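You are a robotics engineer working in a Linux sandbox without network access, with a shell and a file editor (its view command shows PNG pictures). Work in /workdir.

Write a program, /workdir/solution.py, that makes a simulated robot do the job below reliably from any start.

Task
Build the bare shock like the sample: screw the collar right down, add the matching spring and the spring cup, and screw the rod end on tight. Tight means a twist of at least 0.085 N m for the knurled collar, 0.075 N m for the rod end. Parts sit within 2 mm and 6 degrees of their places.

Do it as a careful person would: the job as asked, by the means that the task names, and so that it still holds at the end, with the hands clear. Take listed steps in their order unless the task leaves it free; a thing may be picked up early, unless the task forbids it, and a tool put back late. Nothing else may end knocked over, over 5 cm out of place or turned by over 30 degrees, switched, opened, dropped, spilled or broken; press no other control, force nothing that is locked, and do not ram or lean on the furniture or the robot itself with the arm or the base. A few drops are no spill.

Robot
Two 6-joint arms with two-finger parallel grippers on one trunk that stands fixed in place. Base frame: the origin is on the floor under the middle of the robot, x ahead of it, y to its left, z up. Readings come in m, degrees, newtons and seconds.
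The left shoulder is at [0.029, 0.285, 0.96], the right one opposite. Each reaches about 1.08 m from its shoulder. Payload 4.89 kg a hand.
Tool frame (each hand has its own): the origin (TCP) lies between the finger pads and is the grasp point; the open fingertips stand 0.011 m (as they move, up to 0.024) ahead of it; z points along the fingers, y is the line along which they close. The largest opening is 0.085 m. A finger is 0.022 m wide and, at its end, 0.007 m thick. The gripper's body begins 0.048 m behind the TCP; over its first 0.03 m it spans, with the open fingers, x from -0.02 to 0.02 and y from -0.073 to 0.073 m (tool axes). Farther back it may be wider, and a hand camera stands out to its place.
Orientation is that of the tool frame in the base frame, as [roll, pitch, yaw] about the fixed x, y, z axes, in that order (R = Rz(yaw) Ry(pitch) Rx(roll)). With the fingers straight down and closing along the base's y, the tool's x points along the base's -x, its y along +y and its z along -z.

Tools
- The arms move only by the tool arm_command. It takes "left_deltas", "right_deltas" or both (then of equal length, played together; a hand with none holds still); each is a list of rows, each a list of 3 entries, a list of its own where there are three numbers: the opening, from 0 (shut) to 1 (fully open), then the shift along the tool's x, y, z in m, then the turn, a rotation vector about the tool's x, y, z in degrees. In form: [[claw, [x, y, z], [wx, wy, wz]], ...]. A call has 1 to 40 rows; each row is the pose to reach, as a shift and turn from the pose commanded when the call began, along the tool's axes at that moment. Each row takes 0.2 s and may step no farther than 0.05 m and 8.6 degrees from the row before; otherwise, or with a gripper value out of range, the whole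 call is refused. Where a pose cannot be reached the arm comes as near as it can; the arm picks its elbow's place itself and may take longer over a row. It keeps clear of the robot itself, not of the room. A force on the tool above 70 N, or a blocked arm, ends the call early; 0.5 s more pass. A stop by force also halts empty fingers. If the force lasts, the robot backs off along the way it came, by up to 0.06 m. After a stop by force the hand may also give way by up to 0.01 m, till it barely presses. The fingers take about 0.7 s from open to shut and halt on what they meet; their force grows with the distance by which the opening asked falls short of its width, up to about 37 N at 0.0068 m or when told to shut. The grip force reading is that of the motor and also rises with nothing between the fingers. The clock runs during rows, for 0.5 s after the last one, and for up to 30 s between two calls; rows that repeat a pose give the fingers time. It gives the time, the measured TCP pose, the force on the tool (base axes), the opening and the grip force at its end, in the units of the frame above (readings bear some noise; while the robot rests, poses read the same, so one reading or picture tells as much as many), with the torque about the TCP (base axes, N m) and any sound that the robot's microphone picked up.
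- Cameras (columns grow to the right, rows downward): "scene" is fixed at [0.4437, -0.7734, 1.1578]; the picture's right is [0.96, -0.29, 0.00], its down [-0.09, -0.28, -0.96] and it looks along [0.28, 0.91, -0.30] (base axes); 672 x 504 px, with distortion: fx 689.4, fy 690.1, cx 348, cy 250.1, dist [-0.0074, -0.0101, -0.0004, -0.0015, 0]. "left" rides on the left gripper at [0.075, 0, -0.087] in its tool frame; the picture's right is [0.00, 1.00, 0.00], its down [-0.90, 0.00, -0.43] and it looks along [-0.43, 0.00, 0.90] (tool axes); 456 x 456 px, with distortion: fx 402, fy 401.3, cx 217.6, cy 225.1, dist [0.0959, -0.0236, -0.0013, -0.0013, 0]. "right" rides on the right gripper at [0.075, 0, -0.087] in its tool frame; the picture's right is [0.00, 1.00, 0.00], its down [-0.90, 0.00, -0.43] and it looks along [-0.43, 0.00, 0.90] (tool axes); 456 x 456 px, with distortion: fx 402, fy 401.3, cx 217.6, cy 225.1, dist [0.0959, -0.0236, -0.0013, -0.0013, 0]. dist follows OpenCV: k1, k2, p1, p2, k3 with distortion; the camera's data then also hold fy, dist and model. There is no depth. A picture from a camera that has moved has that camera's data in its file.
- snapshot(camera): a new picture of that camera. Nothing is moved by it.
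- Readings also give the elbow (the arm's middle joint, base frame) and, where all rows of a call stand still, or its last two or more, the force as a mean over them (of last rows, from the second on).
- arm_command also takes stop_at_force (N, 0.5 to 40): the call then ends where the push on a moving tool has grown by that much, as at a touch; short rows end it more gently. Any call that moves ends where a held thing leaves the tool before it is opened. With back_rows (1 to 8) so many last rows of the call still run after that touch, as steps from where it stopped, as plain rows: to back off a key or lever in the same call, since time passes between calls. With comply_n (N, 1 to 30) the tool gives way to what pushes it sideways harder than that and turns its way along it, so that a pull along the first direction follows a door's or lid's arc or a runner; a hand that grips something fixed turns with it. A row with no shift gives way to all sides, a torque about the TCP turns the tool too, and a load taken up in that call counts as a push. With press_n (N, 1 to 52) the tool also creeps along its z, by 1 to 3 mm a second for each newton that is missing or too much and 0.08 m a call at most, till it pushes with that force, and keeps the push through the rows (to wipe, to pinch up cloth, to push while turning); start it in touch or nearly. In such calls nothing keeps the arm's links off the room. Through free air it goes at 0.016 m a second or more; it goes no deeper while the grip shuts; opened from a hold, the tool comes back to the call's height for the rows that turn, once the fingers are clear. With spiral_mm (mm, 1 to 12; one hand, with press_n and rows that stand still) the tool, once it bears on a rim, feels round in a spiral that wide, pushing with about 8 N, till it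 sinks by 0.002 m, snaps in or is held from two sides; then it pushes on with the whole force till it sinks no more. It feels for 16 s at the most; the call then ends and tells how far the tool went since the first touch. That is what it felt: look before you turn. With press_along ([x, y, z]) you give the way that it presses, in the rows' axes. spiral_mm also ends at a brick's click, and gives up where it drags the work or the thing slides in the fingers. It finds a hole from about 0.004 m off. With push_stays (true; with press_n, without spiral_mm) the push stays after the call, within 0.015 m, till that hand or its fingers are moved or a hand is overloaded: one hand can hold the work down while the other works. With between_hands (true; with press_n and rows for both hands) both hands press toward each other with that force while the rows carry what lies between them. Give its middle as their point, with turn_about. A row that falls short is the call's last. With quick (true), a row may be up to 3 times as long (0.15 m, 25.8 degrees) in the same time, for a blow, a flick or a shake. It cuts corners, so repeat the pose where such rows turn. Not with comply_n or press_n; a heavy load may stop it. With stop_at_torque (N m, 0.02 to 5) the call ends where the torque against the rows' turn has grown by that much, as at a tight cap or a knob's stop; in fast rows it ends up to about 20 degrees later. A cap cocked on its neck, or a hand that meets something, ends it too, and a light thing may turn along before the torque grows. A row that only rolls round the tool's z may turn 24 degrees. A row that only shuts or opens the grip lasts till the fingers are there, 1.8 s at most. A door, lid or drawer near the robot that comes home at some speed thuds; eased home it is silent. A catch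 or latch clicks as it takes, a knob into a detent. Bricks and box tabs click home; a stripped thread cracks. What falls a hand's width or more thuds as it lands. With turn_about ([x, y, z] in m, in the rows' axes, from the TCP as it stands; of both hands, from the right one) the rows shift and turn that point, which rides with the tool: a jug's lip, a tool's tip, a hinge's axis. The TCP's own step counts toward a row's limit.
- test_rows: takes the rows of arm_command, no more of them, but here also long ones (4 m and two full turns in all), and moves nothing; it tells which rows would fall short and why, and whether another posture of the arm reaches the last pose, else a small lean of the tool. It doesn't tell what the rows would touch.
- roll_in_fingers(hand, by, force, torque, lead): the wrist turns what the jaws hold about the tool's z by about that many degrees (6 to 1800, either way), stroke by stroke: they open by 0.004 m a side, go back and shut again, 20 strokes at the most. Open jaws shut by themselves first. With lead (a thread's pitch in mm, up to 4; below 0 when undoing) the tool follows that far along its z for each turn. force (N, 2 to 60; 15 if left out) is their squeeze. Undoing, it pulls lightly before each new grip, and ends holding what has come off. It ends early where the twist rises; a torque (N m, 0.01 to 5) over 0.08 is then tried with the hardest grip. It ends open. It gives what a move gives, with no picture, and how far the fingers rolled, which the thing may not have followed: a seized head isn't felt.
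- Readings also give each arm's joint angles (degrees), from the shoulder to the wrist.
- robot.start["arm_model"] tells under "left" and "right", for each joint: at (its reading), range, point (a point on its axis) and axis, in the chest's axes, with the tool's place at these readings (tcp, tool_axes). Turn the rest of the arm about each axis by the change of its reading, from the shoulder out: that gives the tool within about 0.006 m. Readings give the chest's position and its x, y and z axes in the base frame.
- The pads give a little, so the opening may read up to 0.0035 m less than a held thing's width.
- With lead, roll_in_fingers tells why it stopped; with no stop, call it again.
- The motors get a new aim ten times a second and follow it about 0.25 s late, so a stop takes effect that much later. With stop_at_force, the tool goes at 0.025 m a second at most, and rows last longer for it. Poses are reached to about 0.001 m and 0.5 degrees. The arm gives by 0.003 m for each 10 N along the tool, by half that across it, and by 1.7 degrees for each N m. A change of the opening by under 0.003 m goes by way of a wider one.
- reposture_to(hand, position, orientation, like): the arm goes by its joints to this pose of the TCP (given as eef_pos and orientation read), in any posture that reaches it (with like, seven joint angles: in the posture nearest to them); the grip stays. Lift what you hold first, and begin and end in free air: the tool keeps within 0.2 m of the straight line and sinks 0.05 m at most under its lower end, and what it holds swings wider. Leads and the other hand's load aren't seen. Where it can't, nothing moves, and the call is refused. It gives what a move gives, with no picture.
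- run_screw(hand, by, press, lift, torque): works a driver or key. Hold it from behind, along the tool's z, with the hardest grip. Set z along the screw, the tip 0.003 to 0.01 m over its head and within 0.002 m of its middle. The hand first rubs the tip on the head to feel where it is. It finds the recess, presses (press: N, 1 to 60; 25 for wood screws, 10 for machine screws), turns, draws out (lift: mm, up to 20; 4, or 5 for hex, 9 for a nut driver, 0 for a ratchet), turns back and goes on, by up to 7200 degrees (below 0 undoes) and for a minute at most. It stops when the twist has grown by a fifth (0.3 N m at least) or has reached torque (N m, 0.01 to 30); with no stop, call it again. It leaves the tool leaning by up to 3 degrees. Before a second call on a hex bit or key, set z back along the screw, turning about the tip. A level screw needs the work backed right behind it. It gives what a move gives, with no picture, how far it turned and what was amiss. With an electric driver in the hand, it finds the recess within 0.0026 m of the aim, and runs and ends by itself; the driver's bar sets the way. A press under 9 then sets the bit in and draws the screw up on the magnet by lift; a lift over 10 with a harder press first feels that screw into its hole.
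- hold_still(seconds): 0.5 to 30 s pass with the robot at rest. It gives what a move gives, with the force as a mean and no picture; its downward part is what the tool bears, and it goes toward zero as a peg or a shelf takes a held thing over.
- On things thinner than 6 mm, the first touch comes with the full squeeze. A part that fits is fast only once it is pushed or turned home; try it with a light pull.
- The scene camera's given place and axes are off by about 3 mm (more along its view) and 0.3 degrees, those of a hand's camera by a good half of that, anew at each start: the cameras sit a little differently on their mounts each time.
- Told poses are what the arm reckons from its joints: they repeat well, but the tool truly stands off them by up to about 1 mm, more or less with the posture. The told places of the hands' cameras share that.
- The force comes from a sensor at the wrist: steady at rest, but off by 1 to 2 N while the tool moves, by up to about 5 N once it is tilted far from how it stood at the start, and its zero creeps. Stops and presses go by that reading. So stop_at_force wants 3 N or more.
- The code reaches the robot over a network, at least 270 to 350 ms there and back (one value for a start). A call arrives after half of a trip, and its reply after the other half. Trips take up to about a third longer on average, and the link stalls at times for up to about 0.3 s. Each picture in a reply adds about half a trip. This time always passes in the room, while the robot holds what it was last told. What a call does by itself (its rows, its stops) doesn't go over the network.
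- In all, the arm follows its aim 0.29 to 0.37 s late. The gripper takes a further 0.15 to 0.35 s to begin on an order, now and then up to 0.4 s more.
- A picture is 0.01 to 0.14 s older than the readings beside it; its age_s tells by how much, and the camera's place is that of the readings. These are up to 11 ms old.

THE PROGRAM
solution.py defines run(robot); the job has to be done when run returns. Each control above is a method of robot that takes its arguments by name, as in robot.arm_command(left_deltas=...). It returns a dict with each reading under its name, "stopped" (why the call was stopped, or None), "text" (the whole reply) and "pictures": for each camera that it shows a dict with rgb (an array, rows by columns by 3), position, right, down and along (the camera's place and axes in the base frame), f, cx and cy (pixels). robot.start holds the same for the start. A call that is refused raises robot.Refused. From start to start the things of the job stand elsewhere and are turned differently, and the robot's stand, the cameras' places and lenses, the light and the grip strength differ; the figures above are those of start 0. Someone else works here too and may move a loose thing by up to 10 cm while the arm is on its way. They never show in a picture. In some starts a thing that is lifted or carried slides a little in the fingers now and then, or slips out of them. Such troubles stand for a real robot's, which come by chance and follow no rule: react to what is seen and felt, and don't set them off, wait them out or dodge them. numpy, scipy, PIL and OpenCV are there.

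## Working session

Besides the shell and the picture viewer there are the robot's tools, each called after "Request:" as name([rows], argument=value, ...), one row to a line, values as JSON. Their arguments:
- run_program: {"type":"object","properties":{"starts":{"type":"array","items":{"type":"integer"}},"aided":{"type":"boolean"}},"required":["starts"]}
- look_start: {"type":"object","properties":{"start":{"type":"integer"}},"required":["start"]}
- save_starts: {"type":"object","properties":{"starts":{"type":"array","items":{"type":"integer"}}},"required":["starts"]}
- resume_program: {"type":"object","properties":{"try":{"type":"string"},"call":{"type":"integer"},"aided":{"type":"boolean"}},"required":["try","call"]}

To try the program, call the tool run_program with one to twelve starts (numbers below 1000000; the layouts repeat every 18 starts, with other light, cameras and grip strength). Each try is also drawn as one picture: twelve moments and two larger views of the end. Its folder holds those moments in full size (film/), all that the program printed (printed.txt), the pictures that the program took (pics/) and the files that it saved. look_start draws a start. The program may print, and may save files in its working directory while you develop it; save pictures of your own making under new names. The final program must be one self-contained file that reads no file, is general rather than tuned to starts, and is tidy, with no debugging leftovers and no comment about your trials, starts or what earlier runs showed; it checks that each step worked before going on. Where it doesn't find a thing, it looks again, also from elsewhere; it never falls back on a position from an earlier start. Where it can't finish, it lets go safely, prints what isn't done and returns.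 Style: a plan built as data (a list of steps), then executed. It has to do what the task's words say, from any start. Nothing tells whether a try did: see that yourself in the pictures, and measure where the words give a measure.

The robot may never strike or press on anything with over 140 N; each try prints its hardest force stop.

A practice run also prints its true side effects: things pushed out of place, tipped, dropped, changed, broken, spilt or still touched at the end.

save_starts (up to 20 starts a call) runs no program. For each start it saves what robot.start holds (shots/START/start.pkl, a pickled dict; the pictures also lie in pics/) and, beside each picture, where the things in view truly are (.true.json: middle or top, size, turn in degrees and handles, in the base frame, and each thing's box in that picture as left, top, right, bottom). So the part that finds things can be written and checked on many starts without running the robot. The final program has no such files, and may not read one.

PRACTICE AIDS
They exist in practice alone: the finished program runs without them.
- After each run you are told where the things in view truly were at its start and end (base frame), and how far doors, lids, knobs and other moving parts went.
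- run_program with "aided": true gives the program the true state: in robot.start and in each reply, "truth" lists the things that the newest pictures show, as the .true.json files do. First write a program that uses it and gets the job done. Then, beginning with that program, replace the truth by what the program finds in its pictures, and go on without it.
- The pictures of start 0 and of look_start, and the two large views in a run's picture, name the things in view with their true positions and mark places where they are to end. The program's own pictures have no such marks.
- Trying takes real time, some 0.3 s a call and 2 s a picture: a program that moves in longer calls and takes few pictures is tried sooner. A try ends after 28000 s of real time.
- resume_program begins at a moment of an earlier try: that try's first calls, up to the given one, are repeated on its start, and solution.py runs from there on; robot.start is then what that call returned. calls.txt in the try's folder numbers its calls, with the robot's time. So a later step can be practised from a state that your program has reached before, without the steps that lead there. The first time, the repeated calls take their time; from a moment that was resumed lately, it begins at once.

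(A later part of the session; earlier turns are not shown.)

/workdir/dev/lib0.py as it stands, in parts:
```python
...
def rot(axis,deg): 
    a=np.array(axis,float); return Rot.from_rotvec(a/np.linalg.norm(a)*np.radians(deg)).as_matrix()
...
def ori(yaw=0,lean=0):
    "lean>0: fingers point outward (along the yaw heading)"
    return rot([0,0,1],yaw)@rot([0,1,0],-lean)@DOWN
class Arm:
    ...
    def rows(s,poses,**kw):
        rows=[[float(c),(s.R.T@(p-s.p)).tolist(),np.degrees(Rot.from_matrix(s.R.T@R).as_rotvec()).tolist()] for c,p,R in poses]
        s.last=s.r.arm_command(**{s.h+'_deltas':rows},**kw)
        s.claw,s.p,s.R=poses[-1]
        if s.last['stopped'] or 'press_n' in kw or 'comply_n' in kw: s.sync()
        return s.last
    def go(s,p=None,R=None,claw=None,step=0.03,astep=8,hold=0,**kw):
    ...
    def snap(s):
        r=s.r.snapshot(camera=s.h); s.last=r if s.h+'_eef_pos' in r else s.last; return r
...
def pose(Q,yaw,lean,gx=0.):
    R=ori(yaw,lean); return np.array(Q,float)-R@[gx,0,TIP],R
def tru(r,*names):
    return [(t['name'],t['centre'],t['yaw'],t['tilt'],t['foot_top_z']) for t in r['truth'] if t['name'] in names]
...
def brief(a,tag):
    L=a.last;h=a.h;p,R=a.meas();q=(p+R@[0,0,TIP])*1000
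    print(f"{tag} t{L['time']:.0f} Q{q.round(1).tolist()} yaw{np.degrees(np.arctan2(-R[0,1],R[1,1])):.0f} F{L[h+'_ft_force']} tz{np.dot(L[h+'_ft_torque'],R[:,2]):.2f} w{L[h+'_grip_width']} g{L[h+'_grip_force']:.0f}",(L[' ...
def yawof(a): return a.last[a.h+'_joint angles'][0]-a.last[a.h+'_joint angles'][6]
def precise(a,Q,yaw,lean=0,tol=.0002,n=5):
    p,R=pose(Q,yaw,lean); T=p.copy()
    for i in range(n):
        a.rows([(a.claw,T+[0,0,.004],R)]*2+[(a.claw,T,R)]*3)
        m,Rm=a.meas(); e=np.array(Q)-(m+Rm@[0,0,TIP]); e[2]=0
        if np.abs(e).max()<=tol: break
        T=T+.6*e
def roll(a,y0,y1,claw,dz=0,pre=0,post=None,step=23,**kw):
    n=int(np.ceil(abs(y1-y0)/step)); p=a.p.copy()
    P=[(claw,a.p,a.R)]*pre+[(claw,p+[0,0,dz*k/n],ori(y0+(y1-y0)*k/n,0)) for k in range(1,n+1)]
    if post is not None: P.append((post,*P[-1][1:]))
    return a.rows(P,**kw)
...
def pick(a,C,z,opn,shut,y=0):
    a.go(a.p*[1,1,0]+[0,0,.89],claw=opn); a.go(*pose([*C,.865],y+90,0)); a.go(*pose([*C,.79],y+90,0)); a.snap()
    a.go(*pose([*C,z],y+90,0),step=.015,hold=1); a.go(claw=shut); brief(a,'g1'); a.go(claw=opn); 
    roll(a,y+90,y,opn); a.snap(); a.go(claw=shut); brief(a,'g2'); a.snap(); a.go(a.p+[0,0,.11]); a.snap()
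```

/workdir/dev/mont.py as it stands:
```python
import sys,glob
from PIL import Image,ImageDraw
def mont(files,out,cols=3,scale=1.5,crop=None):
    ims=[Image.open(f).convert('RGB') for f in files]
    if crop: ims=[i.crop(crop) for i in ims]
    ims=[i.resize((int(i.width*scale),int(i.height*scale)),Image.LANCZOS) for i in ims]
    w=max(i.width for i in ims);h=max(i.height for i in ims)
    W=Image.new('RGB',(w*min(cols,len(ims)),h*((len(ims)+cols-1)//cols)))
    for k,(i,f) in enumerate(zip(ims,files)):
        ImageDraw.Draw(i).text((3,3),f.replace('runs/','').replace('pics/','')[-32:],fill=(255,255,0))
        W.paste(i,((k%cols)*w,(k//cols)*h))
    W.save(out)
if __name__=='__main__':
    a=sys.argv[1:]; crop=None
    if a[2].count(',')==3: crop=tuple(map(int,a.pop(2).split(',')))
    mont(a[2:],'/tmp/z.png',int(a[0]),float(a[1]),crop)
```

View /tmp/z.png

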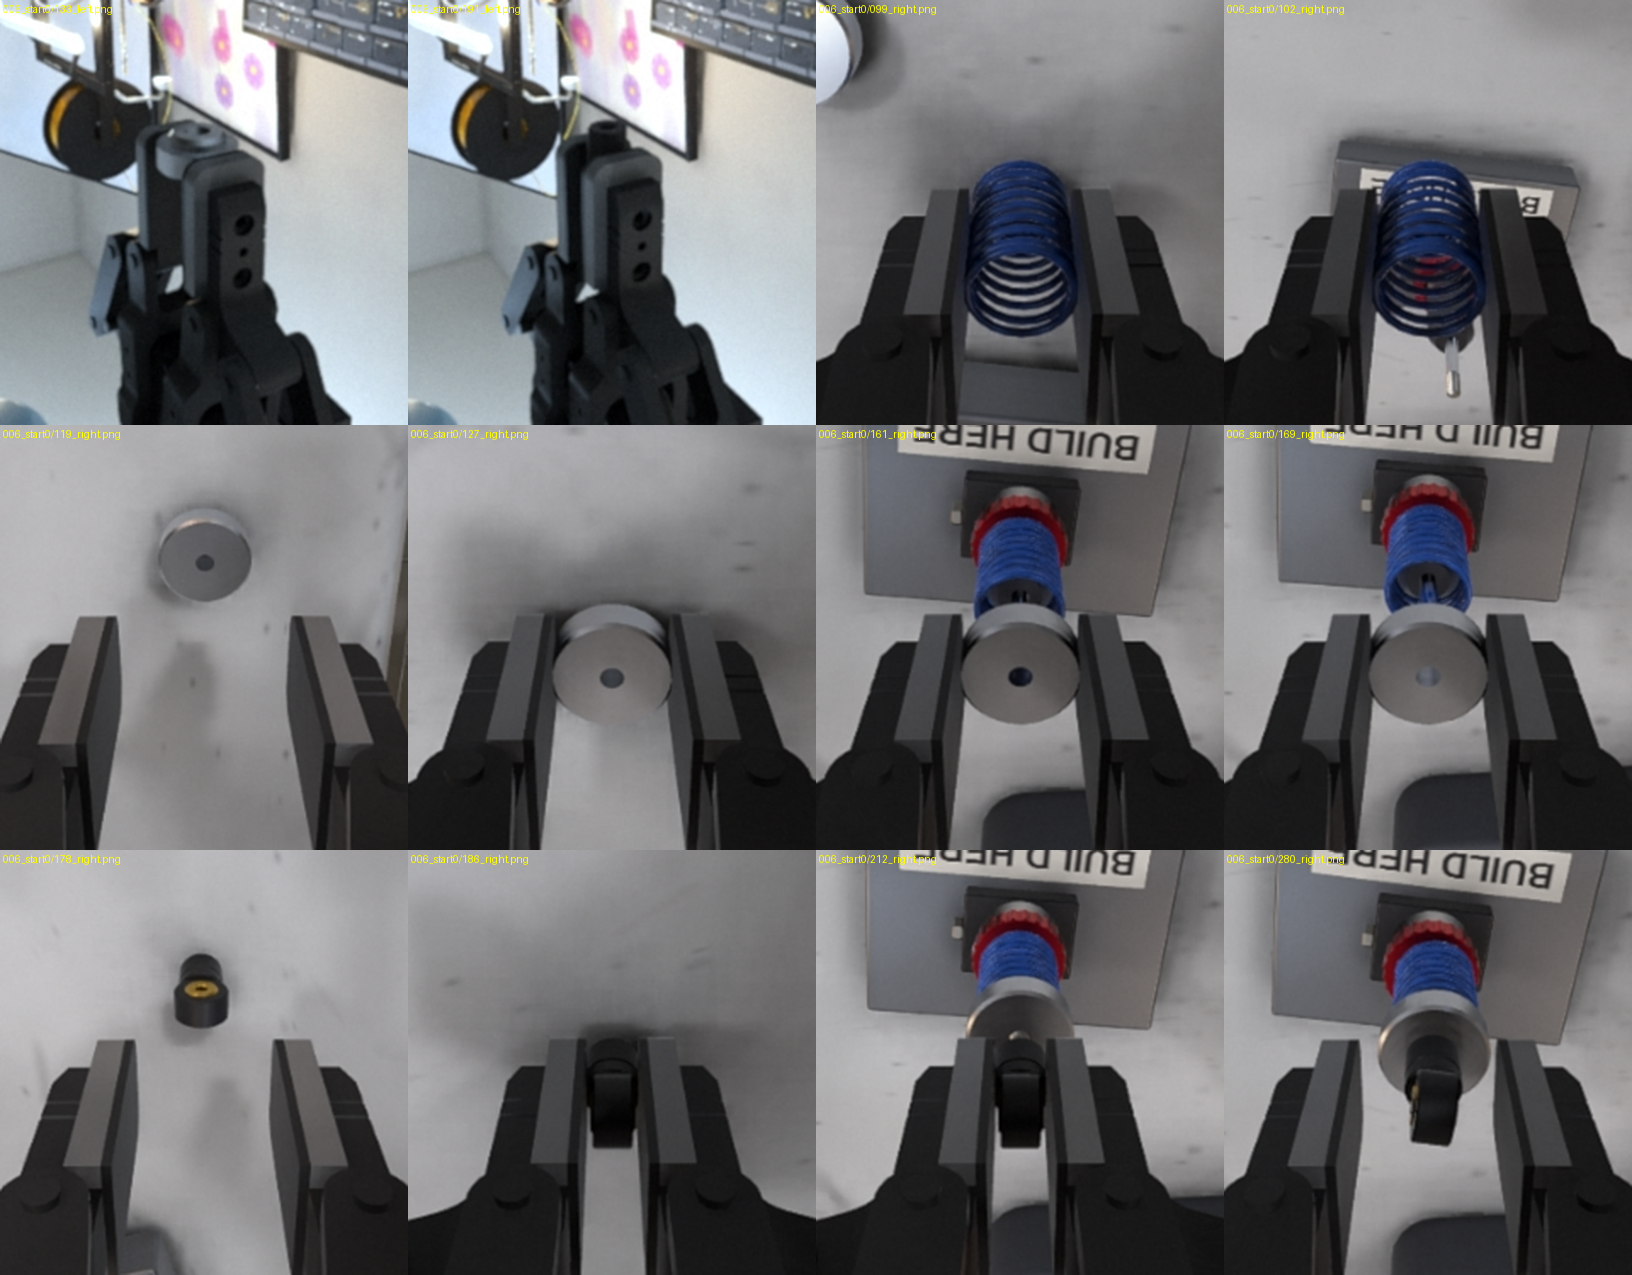

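```bash
cd /workdir; awk '$2>200 && $2<212' runs/006_start0/calls.txt; cat > dev/e6.py <<'E'
def run(robot):
    a=Arm(robot,'right'); a.claw=.2
    S=np.array([.8263,-.0306])
    def spiral(n,tag):
        r=a.rows([(a.claw,a.p,a.R)]*3,press_n=n,spiral_mm=3); brief(a,tag); print([l for l in r['text'].split('\n') if not l.startswith(('left','right_','chest','time'))])
    precise(a,[S[0]+.0008,S[1],.838],0); brief(a,'cup .8')
    a.go(a.p-[0,0,.026],step=.0015,stop_at_force=9); brief(a,'  down9')
    a.go(pose([*S,.838],0,0)[0],step=.004)
    precise(a,[S[0]+.002,S[1]+.001,.838],0); brief(a,'cup 2')
    a.go(a.p-[0,0,.026],step=.0015,stop_at_force=3); brief(a,'  down'); spiral(5,'  spiral')
    a.go(claw=.38); print(tru(a.snap(),'spring cup','shock stand'))
    pick(a,[.749,-.149],.749,.3,.0,y=-19)
    a.go(*pose([*S,.85],0,0))
    precise(a,[S[0]-.001,S[1],.842],0); brief(a,'rod 1')
    a.go(a.p-[0,0,.012],step=.001,stop_at_force=9); brief(a,'  down9'); print(tru(a.snap(),'rod end','shock stand'))
    a.go(pose([*S,.843],0,0)[0],step=.004)
    precise(a,[S[0]-.002,S[1]+.001,.842],0); brief(a,'rod 2')
    a.go(a.p-[0,0,.012],step=.001,stop_at_force=3); brief(a,'  down'); spiral(5,'  spiral'); print(tru(a.snap(),'rod end','shock stand'))
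    a.go(claw=.3,hold=3); print(tru(a.snap(),'rod end'))
    a.go(*pose([*S,.832],0,0)); y=0; z=.832
    for k in range(14):
        roll(a,y,180,.3) if 0 else None
        a.rows([(.3,a.p,a.R)]+[(.3,a.p,ori(y+(160-y)*i/13,0)) for i in range(1,14)]+[(0,a.p,ori(160,0))])
        roll(a,160,-110,0,dz=-.0005,stop_at_torque=.06); y=yawof(a); brief(a,f'turn{k}')
        if a.last['stopped']: break
    print(tru(a.snap(),'rod end','shock stand'))
    out=[]
    for k in range(6):
        a.go(R=rot([0,0,1],-3)@a.R); L=a.last; out.append((round(yawof(a)),round(float(np.dot(L['right_ft_torque'],a.R[:,2])),2),L['right_ft_force'][2]))
    print(out); print(tru(a.snap(),'rod end','shock stand'))
    for j in range(3):
        a.go(a.p-[0,0,.002]); out=[]
        for k in range(4):
            a.go(R=rot([0,0,1],-3)@a.R); L=a.last; out.append((round(yawof(a)),round(float(np.dot(L['right_ft_torque'],a.R[:,2])),2),L['right_ft_force'][2]))
            s=[l for l in L['text'].split('\n') if not l.startswith(('left','right','chest','time'))]
            if s: print(s)
        print(out); print(tru(a.snap(),'rod end','shock stand'))
    a.go(claw=.3)
E
cat dev/lib0.py dev/e6.py > solution.py
```

```text
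107 201.1 s arm_command
108 203.2 s arm_command
109 205.4 s arm_command
110 207.6 s arm_command
111 209.7 s arm_command
112 211.7 s arm_command
```

Request:
resume_program(try="006_start0", call=111, aided=true)

```text
start 0: the program ran to its end; ended at 418 s after 92 calls; force stops 0; side effects: none; picture: runs/007_start0/film.png
truly, at the start (base frame, m): blue coil spring middle [0.749, -0.038, 0.756], turned -113.0 degrees; spring cup middle [0.715, -0.083, 0.745], turned -104.0 degrees; knurled collar middle [0.851, -0.107, 0.744], turned -81.0 degrees; rod end middle [0.749, -0.149, 0.752], turned 161.0 degrees; yellow coil spring middle [0.737, 0.058, 0.756], turned -20.0 degrees; sample shock middle [0.826, 0.105, 0.794], turned -90.0 degrees; left tow shackle middle [0.772, -0.36, 0.827], turned to 0.0 degrees (shut 0.0, open 100.0); left front truck wheel middle [0.704, -0.456, 0.793], turned to 0.0 degrees (shut 0.0, open 360.0); right tow shackle middle [0.828, -0.36, 0.827], turned to 0.0 degrees (shut 0.0, open 100.0); shock stand middle [0.826, -0.03, 0.785], turned -90.0 degrees; temperature dial middle [0.862, -0.302, 0.816], turned to 0.0 degrees (shut 0.0, open 240.0); sandpaper sheet middle [0.783, -0.296, 0.741], its own corners [[0.806, -0.244, 0.74], [0.727, -0.287, 0.74], [0.76, -0.348, 0.74], [0.839, -0.306, 0.74]], 100% lying open; throttle lever middle [0.99, 0.079, 0.796], slid to -0.0 (shut -0.022, open 0.022); model truck middle [0.8, -0.61, 0.834], turned -90.0 degrees; transmitter power switch middle [0.978, 0.042, 0.78], turned to -12.0 degrees (shut -12.0, open 12.0); soldering station switch middle [0.844, -0.254, 0.762], turned to -12.0 degrees (shut -12.0, open 12.0)
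truly, at the end (base frame, m): blue coil spring middle [0.825, -0.03, 0.8], turned -115.0 degrees; spring cup middle [0.825, -0.03, 0.818], turned -113.0 degrees; knurled collar middle [0.825, -0.03, 0.78], turned -78.0 degrees; rod end middle [0.825, -0.03, 0.835], turned 122.0 degrees; shock stand middle [0.825, -0.03, 0.785], turned -97.0 degrees; yellow coil spring middle [0.737, 0.058, 0.756], turned -20.0 degrees; sample shock middle [0.826, 0.105, 0.794], turned -90.0 degrees; transmitter power switch middle [0.978, 0.042, 0.78], turned to -12.0 degrees (shut -12.0, open 12.0); steering wheel middle [0.996, -0.005, 0.789], turned to -0.0 degrees (shut -35.0, open 35.0); radio transmitter middle [1.007, 0.036, 0.788], turned -86.0 degrees; throttle lever middle [0.99, 0.079, 0.796], slid to -0.0 (shut -0.022, open 0.022); iron cord middle [0.934, -0.175, 0.748]; transmitter battery middle [1.013, 0.045, 0.786], turned -86.0 degrees; soldering iron middle [1.052, -0.115, 0.788], turned -90.0 degrees; iron stand middle [1.04, -0.115, 0.767], turned -90.0 degrees; soldering station middle [0.967, -0.3, 0.794], turned -90.0 degrees
truly, parts that move: left tow shackle turns from 0 (shut) to 100 (open) degrees: 0 at the start, 0 to 0 on the way, 0 at the end; left front truck wheel turns from 0 (shut) to 360 (open) degrees: 0 at the start, 0 to 0 on the way, 0 at the end; right tow shackle turns from 0 (shut) to 100 (open) degrees: 0 at the start, 0 to 0 on the way, 0 at the end; temperature dial turns from 0 (shut) to 240 (open) degrees: 0 at the start, 0 to 0 on the way, 0 at the end; throttle lever slides from -22 (shut) to 22 (open) mm: -0 at the start, -0 to -0 on the way, -0 at the end; transmitter power switch turns from -12 (shut) to 12 (open) degrees: -12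 at the start, -12 to -12 on the way, -12 at the end; soldering station switch turns from -12 (shut) to 12 (open) degrees: -12 at the start, -12 to -12 on the way, -12 at the end; steering wheel turns from -35 (shut) to 35 (open) degrees: -0 at the start, -0 to -0 on the way, -0 at the end
])]
rod 2 t297 Q[824.7, -29.4, 842.2] yaw0 F[0.3, -0.3, 0.5] tz0.01 w0.0109 g37  
  down t300 Q[824.7, -29.3, 838.8] yaw0 F[0.5, -0.1, 0.9] tz0.01 w0.0109 g37 7 (right hand): the force on the tool changed 
  spiral t308 Q[824.4, -32.8, 836.6] yaw0 F[2.1, 1.8, -0.7] tz-0.01 w0.0109 g36 3 (right hand): it sank and bears again, or i 
["right joints allow a turn about the tool's z of: [150.0, -190.0]", 'the right tool went since the first touch: [-0.0002, -0.0034, -0.0022]', 'stopped in row 3 (right hand): it sank and bears again, or is held from two sides; the commanded pose is now the measured one']
[('rod end', [0.824, -0.032, 0.839], 177.0, 0, [0.828, 0.851]), ('shock stand', [0.824, -0.032, 0.785], -96.0, 0, [0.74, 0.83])]
[('rod end', [0.824, -0.032, 0.839], 177.0, 0, [0.827, 0.851])]
turn0 t321 Q[825.3, -31.2, 831.0] yaw-110 F[-1.6, -2.9, -0.1] tz0.00 w0.0109 g37  
turn1 t331 Q[824.8, -31.0, 830.0] yaw-110 F[-2.1, -0.2, 0.4] tz-0.01 w0.0141 g37  
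turn2 t340 Q[826.3, -30.0, 829.5] yaw-110 F[-0.2, 1.6, -0.1] tz-0.00 w0.0109 g37  
turn3 t349 Q[825.4, -30.5, 829.5] yaw-110 F[-0.7, 0.1, 0.1] tz-0.00 w0.0141 g37  
turn4 t358 Q[825.9, -30.2, 829.1] yaw-110 F[1.0, -0.2, 0.3] tz-0.02 w0.0109 g37  
turn5 t367 Q[825.5, -30.8, 828.8] yaw-110 F[-1.4, -3.0, 0.1] tz-0.01 w0.0141 g37  
turn6 t376 Q[825.9, -30.5, 827.9] yaw-110 F[0.1, -0.2, -0.8] tz-0.00 w0.0109 g37  
turn7 t385 Q[825.4, -30.7, 827.8] yaw-98 F[0.3, 0.0, 0.3] tz0.03 w0.0131 g37 12 (right hand): the torque grew by the amoun 
[('rod end', [0.825, -0.03, 0.835], 176.0, 0, [0.823, 0.847]), ('shock stand', [0.825, -0.03, 0.785], -97.0, 0, [0.74, 0.83])]
[(-100, -0.06, 0.2), (-103, -0.07, 0.0), (-106, -0.07, 0.2), (-109, -0.06, 0.5), (-112, -0.05, 0.2), (-114, -0.07, 0.0)]
[('rod end', [0.825, -0.03, 0.835], 158.0, 0, [0.823, 0.847]), ('shock stand', [0.825, -0.03, 0.785], -97.0, 0, [0.74, 0.83])]
[(-118, -0.05, 3.4), (-121, -0.07, 4.5), (-124, -0.07, 3.8), (-127, -0.09, 3.4)]
[('rod end', [0.825, -0.03, 0.835], 146.0, 0, [0.823, 0.847]), ('shock stand', [0.825, -0.03, 0.785], -97.0, 0, [0.74, 0.83])]
[(-129, -0.09, 7.3), (-132, -0.1, 6.4), (-136, -0.07, 7.6), (-138, -0.09, 6.8)]
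[('rod end', [0.825, -0.03, 0.835], 134.0, 0, [0.823, 0.847]), ('shock stand', [0.825, -0.03, 0.785], -97.0, 0, [0.74, 0.83])]
[(-141, -0.09, 10.5), (-144, -0.09, 9.8), (-148, -0.1, 10.5), (-150, -0.1, 10.5)]
[('rod end', [0.825, -0.03, 0.835], 122.0, 0, [0.823, 0.847]), ('shock stand', [0.825, -0.03, 0.785], -97.0, 0, [0.74, 0.83])]
```

```bash
cd /workdir; d=$(ls -d runs/*|tail -1); cut -c1-260 $d/printed.txt | head -n 22
```

```text
cup .8 t220 Q[826.9, -30.5, 837.9] yaw-0 F[0.3, -0.2, 0.0] tz-0.01 w0.0227 g22  
  down9 t225 Q[826.3, -30.4, 816.7] yaw-0 F[-1.9, -1.3, 7.1] tz0.01 w0.0227 g21  
cup 2 t238 Q[828.0, -29.6, 838.6] yaw-0 F[-0.2, 0.2, 0.2] tz-0.00 w0.0227 g22  
  down t240 Q[827.8, -29.5, 832.9] yaw-0 F[-0.3, -0.1, 0.1] tz0.02 w0.0227 g22 7 (right hand): the force on the tool changed 
  spiral t246 Q[826.4, -30.4, 816.6] yaw-0 F[0.4, 0.0, 0.7] tz-0.01 w0.0227 g22 3 (right hand): it sank and bears again, or i 
["right joints allow a turn about the tool's z of: [150.0, -190.0]", 'the right tool went since the first touch: [-0.0015, -0.0008, -0.0165]', 'stopped in row 3 (right hand): it sank and bears again, or is held from two sides; the commanded pose is now the mea
[('spring cup', [0.826, -0.03, 0.818], -104.0, 0, [0.813, 0.823]), ('shock stand', [0.826, -0.03, 0.785], -95.0, 0, [0.74, 0.83])]
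g1 t260 Q[749.0, -148.9, 748.6] yaw71 F[0.6, -0.2, 0.5] tz0.01 w0.0128 g36  
g2 t266 Q[749.1, -149.1, 748.8] yaw-19 F[0.6, -0.1, 0.1] tz-0.00 w0.0109 g36  
rod 1 t282 Q[825.6, -31.0, 841.6] yaw-0 F[0.2, -0.2, 0.2] tz0.01 w0.0109 g37  
  down9 t285 Q[826.2, -30.3, 836.1] yaw-0 F[1.7, -0.2, 0.8] tz0.01 w0.0109 g37 13 (right hand): the force on the tool change 
[('rod end', [0.826, -0.03, 0.839], 179.0, 0, [0.827, 0.851]), ('shock stand', [0.826, -0.03, 0.785], -95.0, 0, [0.74, 0.83])]
rod 2 t297 Q[824.7, -29.4, 842.2] yaw0 F[0.3, -0.3, 0.5] tz0.01 w0.0109 g37  
  down t300 Q[824.7, -29.3, 838.8] yaw0 F[0.5, -0.1, 0.9] tz0.01 w0.0109 g37 7 (right hand): the force on the tool changed 
  spiral t308 Q[824.4, -32.8, 836.6] yaw0 F[2.1, 1.8, -0.7] tz-0.01 w0.0109 g36 3 (right hand): it sank and bears again, or i 
["right joints allow a turn about the tool's z of: [150.0, -190.0]", 'the right tool went since the first touch: [-0.0002, -0.0034, -0.0022]', 'stopped in row 3 (right hand): it sank and bears again, or is held from two sides; the commanded pose is now the mea
[('rod end', [0.824, -0.032, 0.839], 177.0, 0, [0.828, 0.851]), ('shock stand', [0.824, -0.032, 0.785], -96.0, 0, [0.74, 0.83])]
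[('rod end', [0.824, -0.032, 0.839], 177.0, 0, [0.827, 0.851])]
turn0 t321 Q[825.3, -31.2, 831.0] yaw-110 F[-1.6, -2.9, -0.1] tz0.00 w0.0109 g37  
turn1 t331 Q[824.8, -31.0, 830.0] yaw-110 F[-2.1, -0.2, 0.4] tz-0.01 w0.0141 g37  
turn2 t340 Q[826.3, -30.0, 829.5] yaw-110 F[-0.2, 1.6, -0.1] tz-0.00 w0.0109 g37  
turn3 t349 Q[825.4, -30.5, 829.5] yaw-110 F[-0.7, 0.1, 0.1] tz-0.00 w0.0141 g37  
```

```bash
cd /workdir; tail -2 runs/007_start0/calls.txt; cat > dev/e7.py <<'E'
def run(robot):
    a=Arm(robot,'right'); a.claw=.3
    S=np.array([.8253,-.0304]); y=yawof(a)
    a.go(pose([*S,.828],0,0)[0]); roll(a,y,y+270,.3); a.go(claw=0); y+=270
    for dz,n in ((0,10),(.003,6),(.004,6),(.005,8)):
        a.go(a.p-[0,0,dz]); out=[]
        for k in range(n):
            a.go(R=rot([0,0,1],-8)@a.R); L=a.last; out.append((round(yawof(a)),round(float(np.dot(L['right_ft_torque'],a.R[:,2])),2),L['right_ft_force'][2]))
            s=[l for l in L['text'].split('\n') if not l.startswith(('left','right','chest','time'))]
            if s: print(s)
        print(out); print(tru(a.snap(),'rod end','shock stand'))
    a.go(claw=.3)
E
cat dev/lib0.py dev/e7.py > solution.py
```

```text
202 416.0 s snapshot
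203 418.2 s arm_command
```

Request:
resume_program(try="007_start0", call=203, aided=true)

```text
start 0: the program ran to its end; ended at 475 s after 42 calls; force stops 0; side effects: none; picture: runs/008_start0/film.png
truly, at the start (base frame, m): blue coil spring middle [0.749, -0.038, 0.756], turned -113.0 degrees; spring cup middle [0.715, -0.083, 0.745], turned -104.0 degrees; knurled collar middle [0.851, -0.107, 0.744], turned -81.0 degrees; rod end middle [0.749, -0.149, 0.752], turned 161.0 degrees; yellow coil spring middle [0.737, 0.058, 0.756], turned -20.0 degrees; sample shock middle [0.826, 0.105, 0.794], turned -90.0 degrees; left tow shackle middle [0.772, -0.36, 0.827], turned to 0.0 degrees (shut 0.0, open 100.0); left front truck wheel middle [0.704, -0.456, 0.793], turned to 0.0 degrees (shut 0.0, open 360.0); right tow shackle middle [0.828, -0.36, 0.827], turned to 0.0 degrees (shut 0.0, open 100.0); shock stand middle [0.826, -0.03, 0.785], turned -90.0 degrees; temperature dial middle [0.862, -0.302, 0.816], turned to 0.0 degrees (shut 0.0, open 240.0); sandpaper sheet middle [0.783, -0.296, 0.741], its own corners [[0.806, -0.244, 0.74], [0.727, -0.287, 0.74], [0.76, -0.348, 0.74], [0.839, -0.306, 0.74]], 100% lying open; throttle lever middle [0.99, 0.079, 0.796], slid to -0.0 (shut -0.022, open 0.022); model truck middle [0.8, -0.61, 0.834], turned -90.0 degrees; transmitter power switch middle [0.978, 0.042, 0.78], turned to -12.0 degrees (shut -12.0, open 12.0); soldering station switch middle [0.844, -0.254, 0.762], turned to -12.0 degrees (shut -12.0, open 12.0)
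truly, at the end (base frame, m): blue coil spring middle [0.824, -0.029, 0.8], turned -155.0 degrees; spring cup middle [0.824, -0.029, 0.817], turned -154.0 degrees; knurled collar middle [0.824, -0.029, 0.78], turned -95.0 degrees; rod end middle [0.824, -0.029, 0.835], turned -84.0 degrees; shock stand middle [0.824, -0.029, 0.785], turned -104.0 degrees; yellow coil spring middle [0.737, 0.058, 0.756], turned -20.0 degrees; sample shock middle [0.826, 0.105, 0.794], turned -90.0 degrees; transmitter power switch middle [0.978, 0.042, 0.78], turned to -12.0 degrees (shut -12.0, open 12.0); steering wheel middle [0.996, -0.005, 0.789], turned to -0.0 degrees (shut -35.0, open 35.0); radio transmitter middle [1.007, 0.036, 0.788], turned -86.0 degrees; throttle lever middle [0.99, 0.079, 0.796], slid to -0.0 (shut -0.022, open 0.022); iron cord middle [0.934, -0.175, 0.748]; transmitter battery middle [1.013, 0.045, 0.786], turned -86.0 degrees; soldering iron middle [1.052, -0.115, 0.788], turned -90.0 degrees; iron stand middle [1.04, -0.115, 0.767], turned -90.0 degrees; soldering station middle [0.967, -0.3, 0.794], turned -90.0 degrees
truly, parts that move: left tow shackle turns from 0 (shut) to 100 (open) degrees: 0 at the start, 0 to 0 on the way, 0 at the end; left front truck wheel turns from 0 (shut) to 360 (open) degrees: 0 at the start, 0 to 0 on the way, 0 at the end; right tow shackle turns from 0 (shut) to 100 (open) degrees: 0 at the start, 0 to 0 on the way, 0 at the end; temperature dial turns from 0 (shut) to 240 (open) degrees: 0 at the start, 0 to 0 on the way, 0 at the end; throttle lever slides from -22 (shut) to 22 (open) mm: -0 at the start, -0 to -0 on the way, -0 at the end; transmitter power switch turns from -12 (shut) to 12 (open) degrees: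 -12 at the start, -12 to -12 on the way, -12 at the end; soldering station switch turns from -12 (shut) to 12 (open) degrees: -12 at the start, -12 to -12 on the way, -12 at the end; steering wheel turns from -35 (shut) to 35 (open) degrees: -0 at the start, -0 to -0 on the way, -0 at the end
[(112, -0.07, 3.7), (104, -0.09, 3.6), (96, -0.11, 3.0), (88, -0.11, 4.4), (80, -0.12, 3.6), (72, -0.13, 2.5), (64, -0.12, 2.0), (56, -0.18, 2.7), (48, -0.13, 1.8), (40, -0.16, 2.5)]
[('rod end', [0.824, -0.031, 0.835], 61.0, 0, [0.823, 0.846]), ('shock stand', [0.824, -0.031, 0.785], -100.0, 0, [0.74, 0.83])]
[(32, -0.1, 8.5), (24, -0.13, 6.9), (15, -0.11, 7.7), (8, -0.13, 7.2), (0, -0.12, 8.7), (-8, -0.1, 9.3)]
[('rod end', [0.824, -0.03, 0.835], 15.0, 0, [0.823, 0.846]), ('shock stand', [0.824, -0.03, 0.785], -101.0, 0, [0.74, 0.83])]
[(-16, -0.16, 15.0), (-24, -0.16, 15.1), (-32, -0.17, 16.1), (-40, -0.15, 15.1), (-48, -0.15, 14.7), (-56, -0.17, 15.2)]
[('rod end', [0.824, -0.029, 0.835], -30.0, 0, [0.823, 0.846]), ('shock stand', [0.824, -0.029, 0.785], -104.0, 0, [0.74, 0.83])]
[(-64, -0.19, 24.3), (-72, -0.24, 25.0), (-80, -0.08, 23.8), (-88, -0.23, 24.6), (-96, -0.24, 25.2), (-104, -0.19, 24.6), (-112, -0.25, 24.4), (-120, -0.36, 25.7)]
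[('rod end', [0.824, -0.029, 0.834], -84.0, 0, [0.823, 0.846]), ('shock stand', [0.824, -0.029, 0.785], -104.0, 0, [0.74, 0.83])]
```

```bash
cd /workdir
cat > dev/p_head.py <<'E'
"""Build the bare shock like the sample: collar, matching spring, spring cup, rod end."""
from collections import namedtuple
from dataclasses import dataclass

import cv2
import numpy as np
from scipy import ndimage
from scipy.optimize import least_squares
from scipy.spatial.transform import Rotation

UP = np.array([0.0, 0.0, 1.0])


class Trouble(Exception):
    """A step did not work out."""


def unit(vector):
    vector = np.asarray(vector, float)
    return vector / np.linalg.norm(vector, axis=-1, keepdims=True)


def turned(axis, degrees):
    return Rotation.from_rotvec(unit(axis) * np.radians(degrees)).as_matrix()


def level(degrees):
    """The horizontal unit vector with this bearing."""
    return np.array([np.cos(np.radians(degrees)), np.sin(np.radians(degrees)), 0.0])


def wrap(degrees, period=360.0):
    return (degrees + period / 2) % period - period / 2


def at_height(point, z):
    return np.array([point[0], point[1], z])


E
cat > dev/p_hand.py <<'E'
# ---------------------------------------------------------------- the hands

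FULL_OPENING = 0.085
TIP = 0.024             # the nearly shut fingertips stand this far ahead of the TCP
PAD = 0.011             # half the width of a finger
LENS = np.array([0.075, 0.0, -0.087])       # a hand camera's place in its tool frame
WRIST_RANGE = 160.0     # the roll that is used to either side of the wrist's middle


class Pose(namedtuple("Pose", "tips heading lean")):
    """The point between the fingertips, the bearing that the camera faces, and the fingers' lean that way."""

    @property
    def axes(self):
        return turned(UP, self.heading) @ turned([0, 1, 0], -self.lean) @ np.diag([-1.0, 1.0, -1.0])

    @property
    def tcp(self):
        return self.tips - TIP * self.axes[:, 2]

    def shifted(self, by):
        return self._replace(tips=self.tips + by)

    def at(self, z):
        return self._replace(tips=at_height(self.tips, z))


def between(start, end, step=0.03, turn=8.0):
    """Poses in even steps from one pose to another, the last included."""
    swing, tilt = end.heading - start.heading, end.lean - start.lean
    count = max(1, int(np.ceil(max(np.linalg.norm(end.tips - start.tips) / step, np.hypot(swing, tilt) / turn))))
    return [Pose(start.tips + (end.tips - start.tips) * s, start.heading + swing * s, start.lean + tilt * s)
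            for s in np.arange(1, count + 1) / count]


class Hand:
    """One arm with its gripper and camera, moved by absolute poses."""

    def __init__(self, robot, side):
        self.robot, self.side, self.reading = robot, side, robot.start
        model = robot.start["arm_model"][side]
        points, across = np.array(model["point"]), np.array(model["axis"][1])
        self.base = points[0] + robot.start["chest position"]
        self.offset = (points[5] - points[0]) @ across
        self.span = sum(np.linalg.norm(np.cross(points[b] - points[a], across)) for a, b in ((1, 3), (3, 4)))
        tool = np.array(model["tool_axes"][2])
        self.tool_length = (model["tcp"] - points[5]) @ tool
        self.wrist_link = np.linalg.norm(np.cross(points[6] - points[5], tool))
        self.opening = min(self.width, FULL_OPENING)
        self.lens_error = np.zeros(6)
        self.pose = Pose(np.zeros(3), 0.0, 0.0)
        self.take_measured()
        self.home = self.pose

    def read(self, name):
        return np.array(self.reading[f"{self.side}_{name}"], float)

    @property
    def width(self):
        return float(self.read("grip_width"))

    @property
    def axes(self):
        return Rotation.from_euler("xyz", self.read("orientation"), degrees=True).as_matrix()

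    @property
    def tips(self):
        return self.read("eef_pos") + TIP * self.axes[:, 2]

    @property
    def twist(self):
        """The torque that resists a clockwise turn; taken about the tool's z, it is free of the force's drift."""
        return -float(self.read("ft_torque") @ self.axes[:, 2] / -self.axes[2, 2])

    def azimuth(self, pose):
        """The bearing of the plane in which the arm bends."""
        wrist = pose.tcp - self.tool_length * pose.axes[:, 2] - self.base
        return np.degrees(np.arctan2(wrist[1], wrist[0]) - np.arcsin(self.offset / np.hypot(*wrist[:2])))

    def slack(self, pose):
        """How far the arm is from being stretched out in this pose."""
        tool, azimuth = pose.axes[:, 2], self.azimuth(pose)
        if abs(pose.heading - azimuth) > WRIST_RANGE + 5:
            return -1.0
        forearm_end = (pose.tcp - self.tool_length * tool
                       - self.wrist_link * unit(np.cross(tool, level(azimuth + 90))))
        return self.span - np.sqrt(np.sum((forearm_end - self.base) ** 2) - self.offset ** 2)

    def outward(self, point):
        """The heading that points straight away from the arm's base."""
        return float(np.degrees(np.arctan2(point[1] - self.base[1], point[0] - self.base[0])))

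    def take_measured(self):
        axes = self.axes
        heading = self.pose.heading + wrap(np.degrees(np.arctan2(-axes[0, 1], axes[1, 1])) - self.pose.heading)
        self.pose = Pose(self.tips, heading, float(np.degrees(np.arctan2(-axes[2, 0], -axes[2, 2]))))
        self.aim = (self.read("eef_pos"), axes)

    def play(self, rows, free=False, **options):
        """Run rows of (opening, pose); returns why they were stopped, if they were."""
        for first in range(0, len(rows), 40):
            place, axes = self.aim
            batch = rows[first:first + 40]
            deltas = [[float(np.clip(opening / FULL_OPENING, 0, 1)), (axes.T @ (pose.tcp - place)).tolist(),
                       np.degrees(Rotation.from_matrix(axes.T @ pose.axes).as_rotvec()).tolist()]
                      for opening, pose in batch]
            self.reading = self.robot.arm_command(**{f"{self.side}_deltas": deltas}, **options)
            self.opening, self.pose = batch[-1]
            self.aim = (self.pose.tcp, self.pose.axes)
            if self.reading["stopped"] or "press_n" in options:
                self.take_measured()
                return self.reading["stopped"]
        if free:
            self.correct_aim()
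        return None

    def correct_aim(self):
        """In free air the measured pose tells what is being commanded, which a stop leaves uncertain."""
        place, axes = self.aim
        shift = self.read("eef_pos") - place
        turn = Rotation.from_matrix(self.axes @ axes.T).as_rotvec()
        if np.linalg.norm(shift) < 0.008:
            gain = 1.0 if np.linalg.norm(shift) > 0.0012 or np.linalg.norm(turn) > 0.01 else 0.5
            self.aim = (place + gain * shift, Rotation.from_rotvec(gain * turn).as_matrix() @ axes)

    def move(self, *poses, opening=None, step=0.03, free=True, **options):
        opening = self.opening if opening is None else opening
        path, last = [], self.pose
        for pose in poses:
            rolls_only = np.linalg.norm(pose.tips - last.tips) < 1e-6 and max(abs(pose.lean), abs(last.lean)) < 1e-6
            path += between(last, pose, step, 22.0 if rolls_only else 7.5) + [pose]
            last = pose
        return self.play([(opening, pose) for pose in path], free, **options)

    def grip(self, opening):
        self.play([(opening, self.pose)])

    def look(self):
        picture = self.robot.snapshot(camera=self.side)["pictures"][self.side]
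        return View(picture, self.lens_error, (self.read("eef_pos"), self.axes, self.width))


E
cat > dev/d1.py <<'E'
import pickle
class View:
    def __init__(s,p,e,h): LOG.append(dict(p,hand=h,tag=TAG[0]))
LOG=[];TAG=['']
def run(robot):
    H={s:Hand(robot,s) for s in('left','right')}; T={}
    def upd(h):
        for t in h.reading.get('truth',[]): T[t['name']]=t
    snap=robot.snapshot
    def look(h,tag):
        TAG[0]=tag; r=snap(camera=h.side)
        for t in r['truth']: T[t['name']]=t
        LOG.append(dict(r['pictures'][h.side],hand=(h.read('eef_pos'),h.axes,h.width),tag=tag,side=h.side,truth={t['name']:t for t in r['truth']}))
    def need(h,p,hd):
        return next(l for l in range(0,45) if h.slack(Pose(np.array(p),hd,l))>.008)
    h=H['left']; h.move(Pose(np.array([.77,.12,.97]),0,0),opening=.085); look(h,'over'); h.move(Pose(np.array([.55,.3,1.]),0,0))
    h=H['right']; h.move(Pose(np.array([.77,-.07,.97]),0,0),opening=.085); look(h,'over')
    S=np.array(T['shock stand']['centre']); S[2]=.84
    def use(p):
        nonlocal h
        g=max(H.values(),key=lambda k:k.slack(Pose(np.array(p),0,0))+(.06 if k is h and k.slack(Pose(np.array(p),0,0))>0 else 0))
        if g is not h: h.move(h.pose.at(.93)._replace(lean=10),Pose(np.array([.55,.3*(1 if h.side=='left' else -1),1.]),0,0)); h=g; h.move(Pose(np.array([.75,p[1],.93]),0,0))
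    use(S); o=h.outward(S)
    for d in(-45,45,0):
        l=need(h,S,o+d); P=Pose(S,o+d,l); h.move(P.at(.865),P,opening=.06); look(h,'stand'); h.move(P.at(.865))
    for n,z,w,g in(('knurled collar',.742,.033,.018),('blue coil spring',.752,.03,.016),('spring cup',.744,.032,.015),('rod end',.749,.026,0)):
        C=np.array(T[n]['centre']);C[2]=.865;use(C);o=h.outward(C)
        if n=='rod end': o+=wrap(T[n]['yaw']-o,90)
        P=Pose(C,o,need(h,C,o)); h.move(h.pose.at(.865),P,P.at(.795),opening=w); look(h,'near '+n)
        if np.linalg.norm(np.array(T[n]['centre'])[:2]-C[:2])>.002: print('MOVED',n,C,T[n]['centre']); continue
        if n in('spring cup','rod end') and P.lean==0:
            if h.move(P.at(z),step=.01,stop_at_force=6): print('hit'); continue
            h.grip(g); look(h,'grip '+n); h.move(P.at(z+.02)); look(h,'held '+n); h.move(P.at(z),step=.005); h.grip(w)
    h.move(h.pose.at(.87)); pickle.dump(LOG,open('log.pkl','wb'))
E
cat dev/p_head.py dev/p_hand.py dev/d1.py > solution.py
```

```text
(no output)
```

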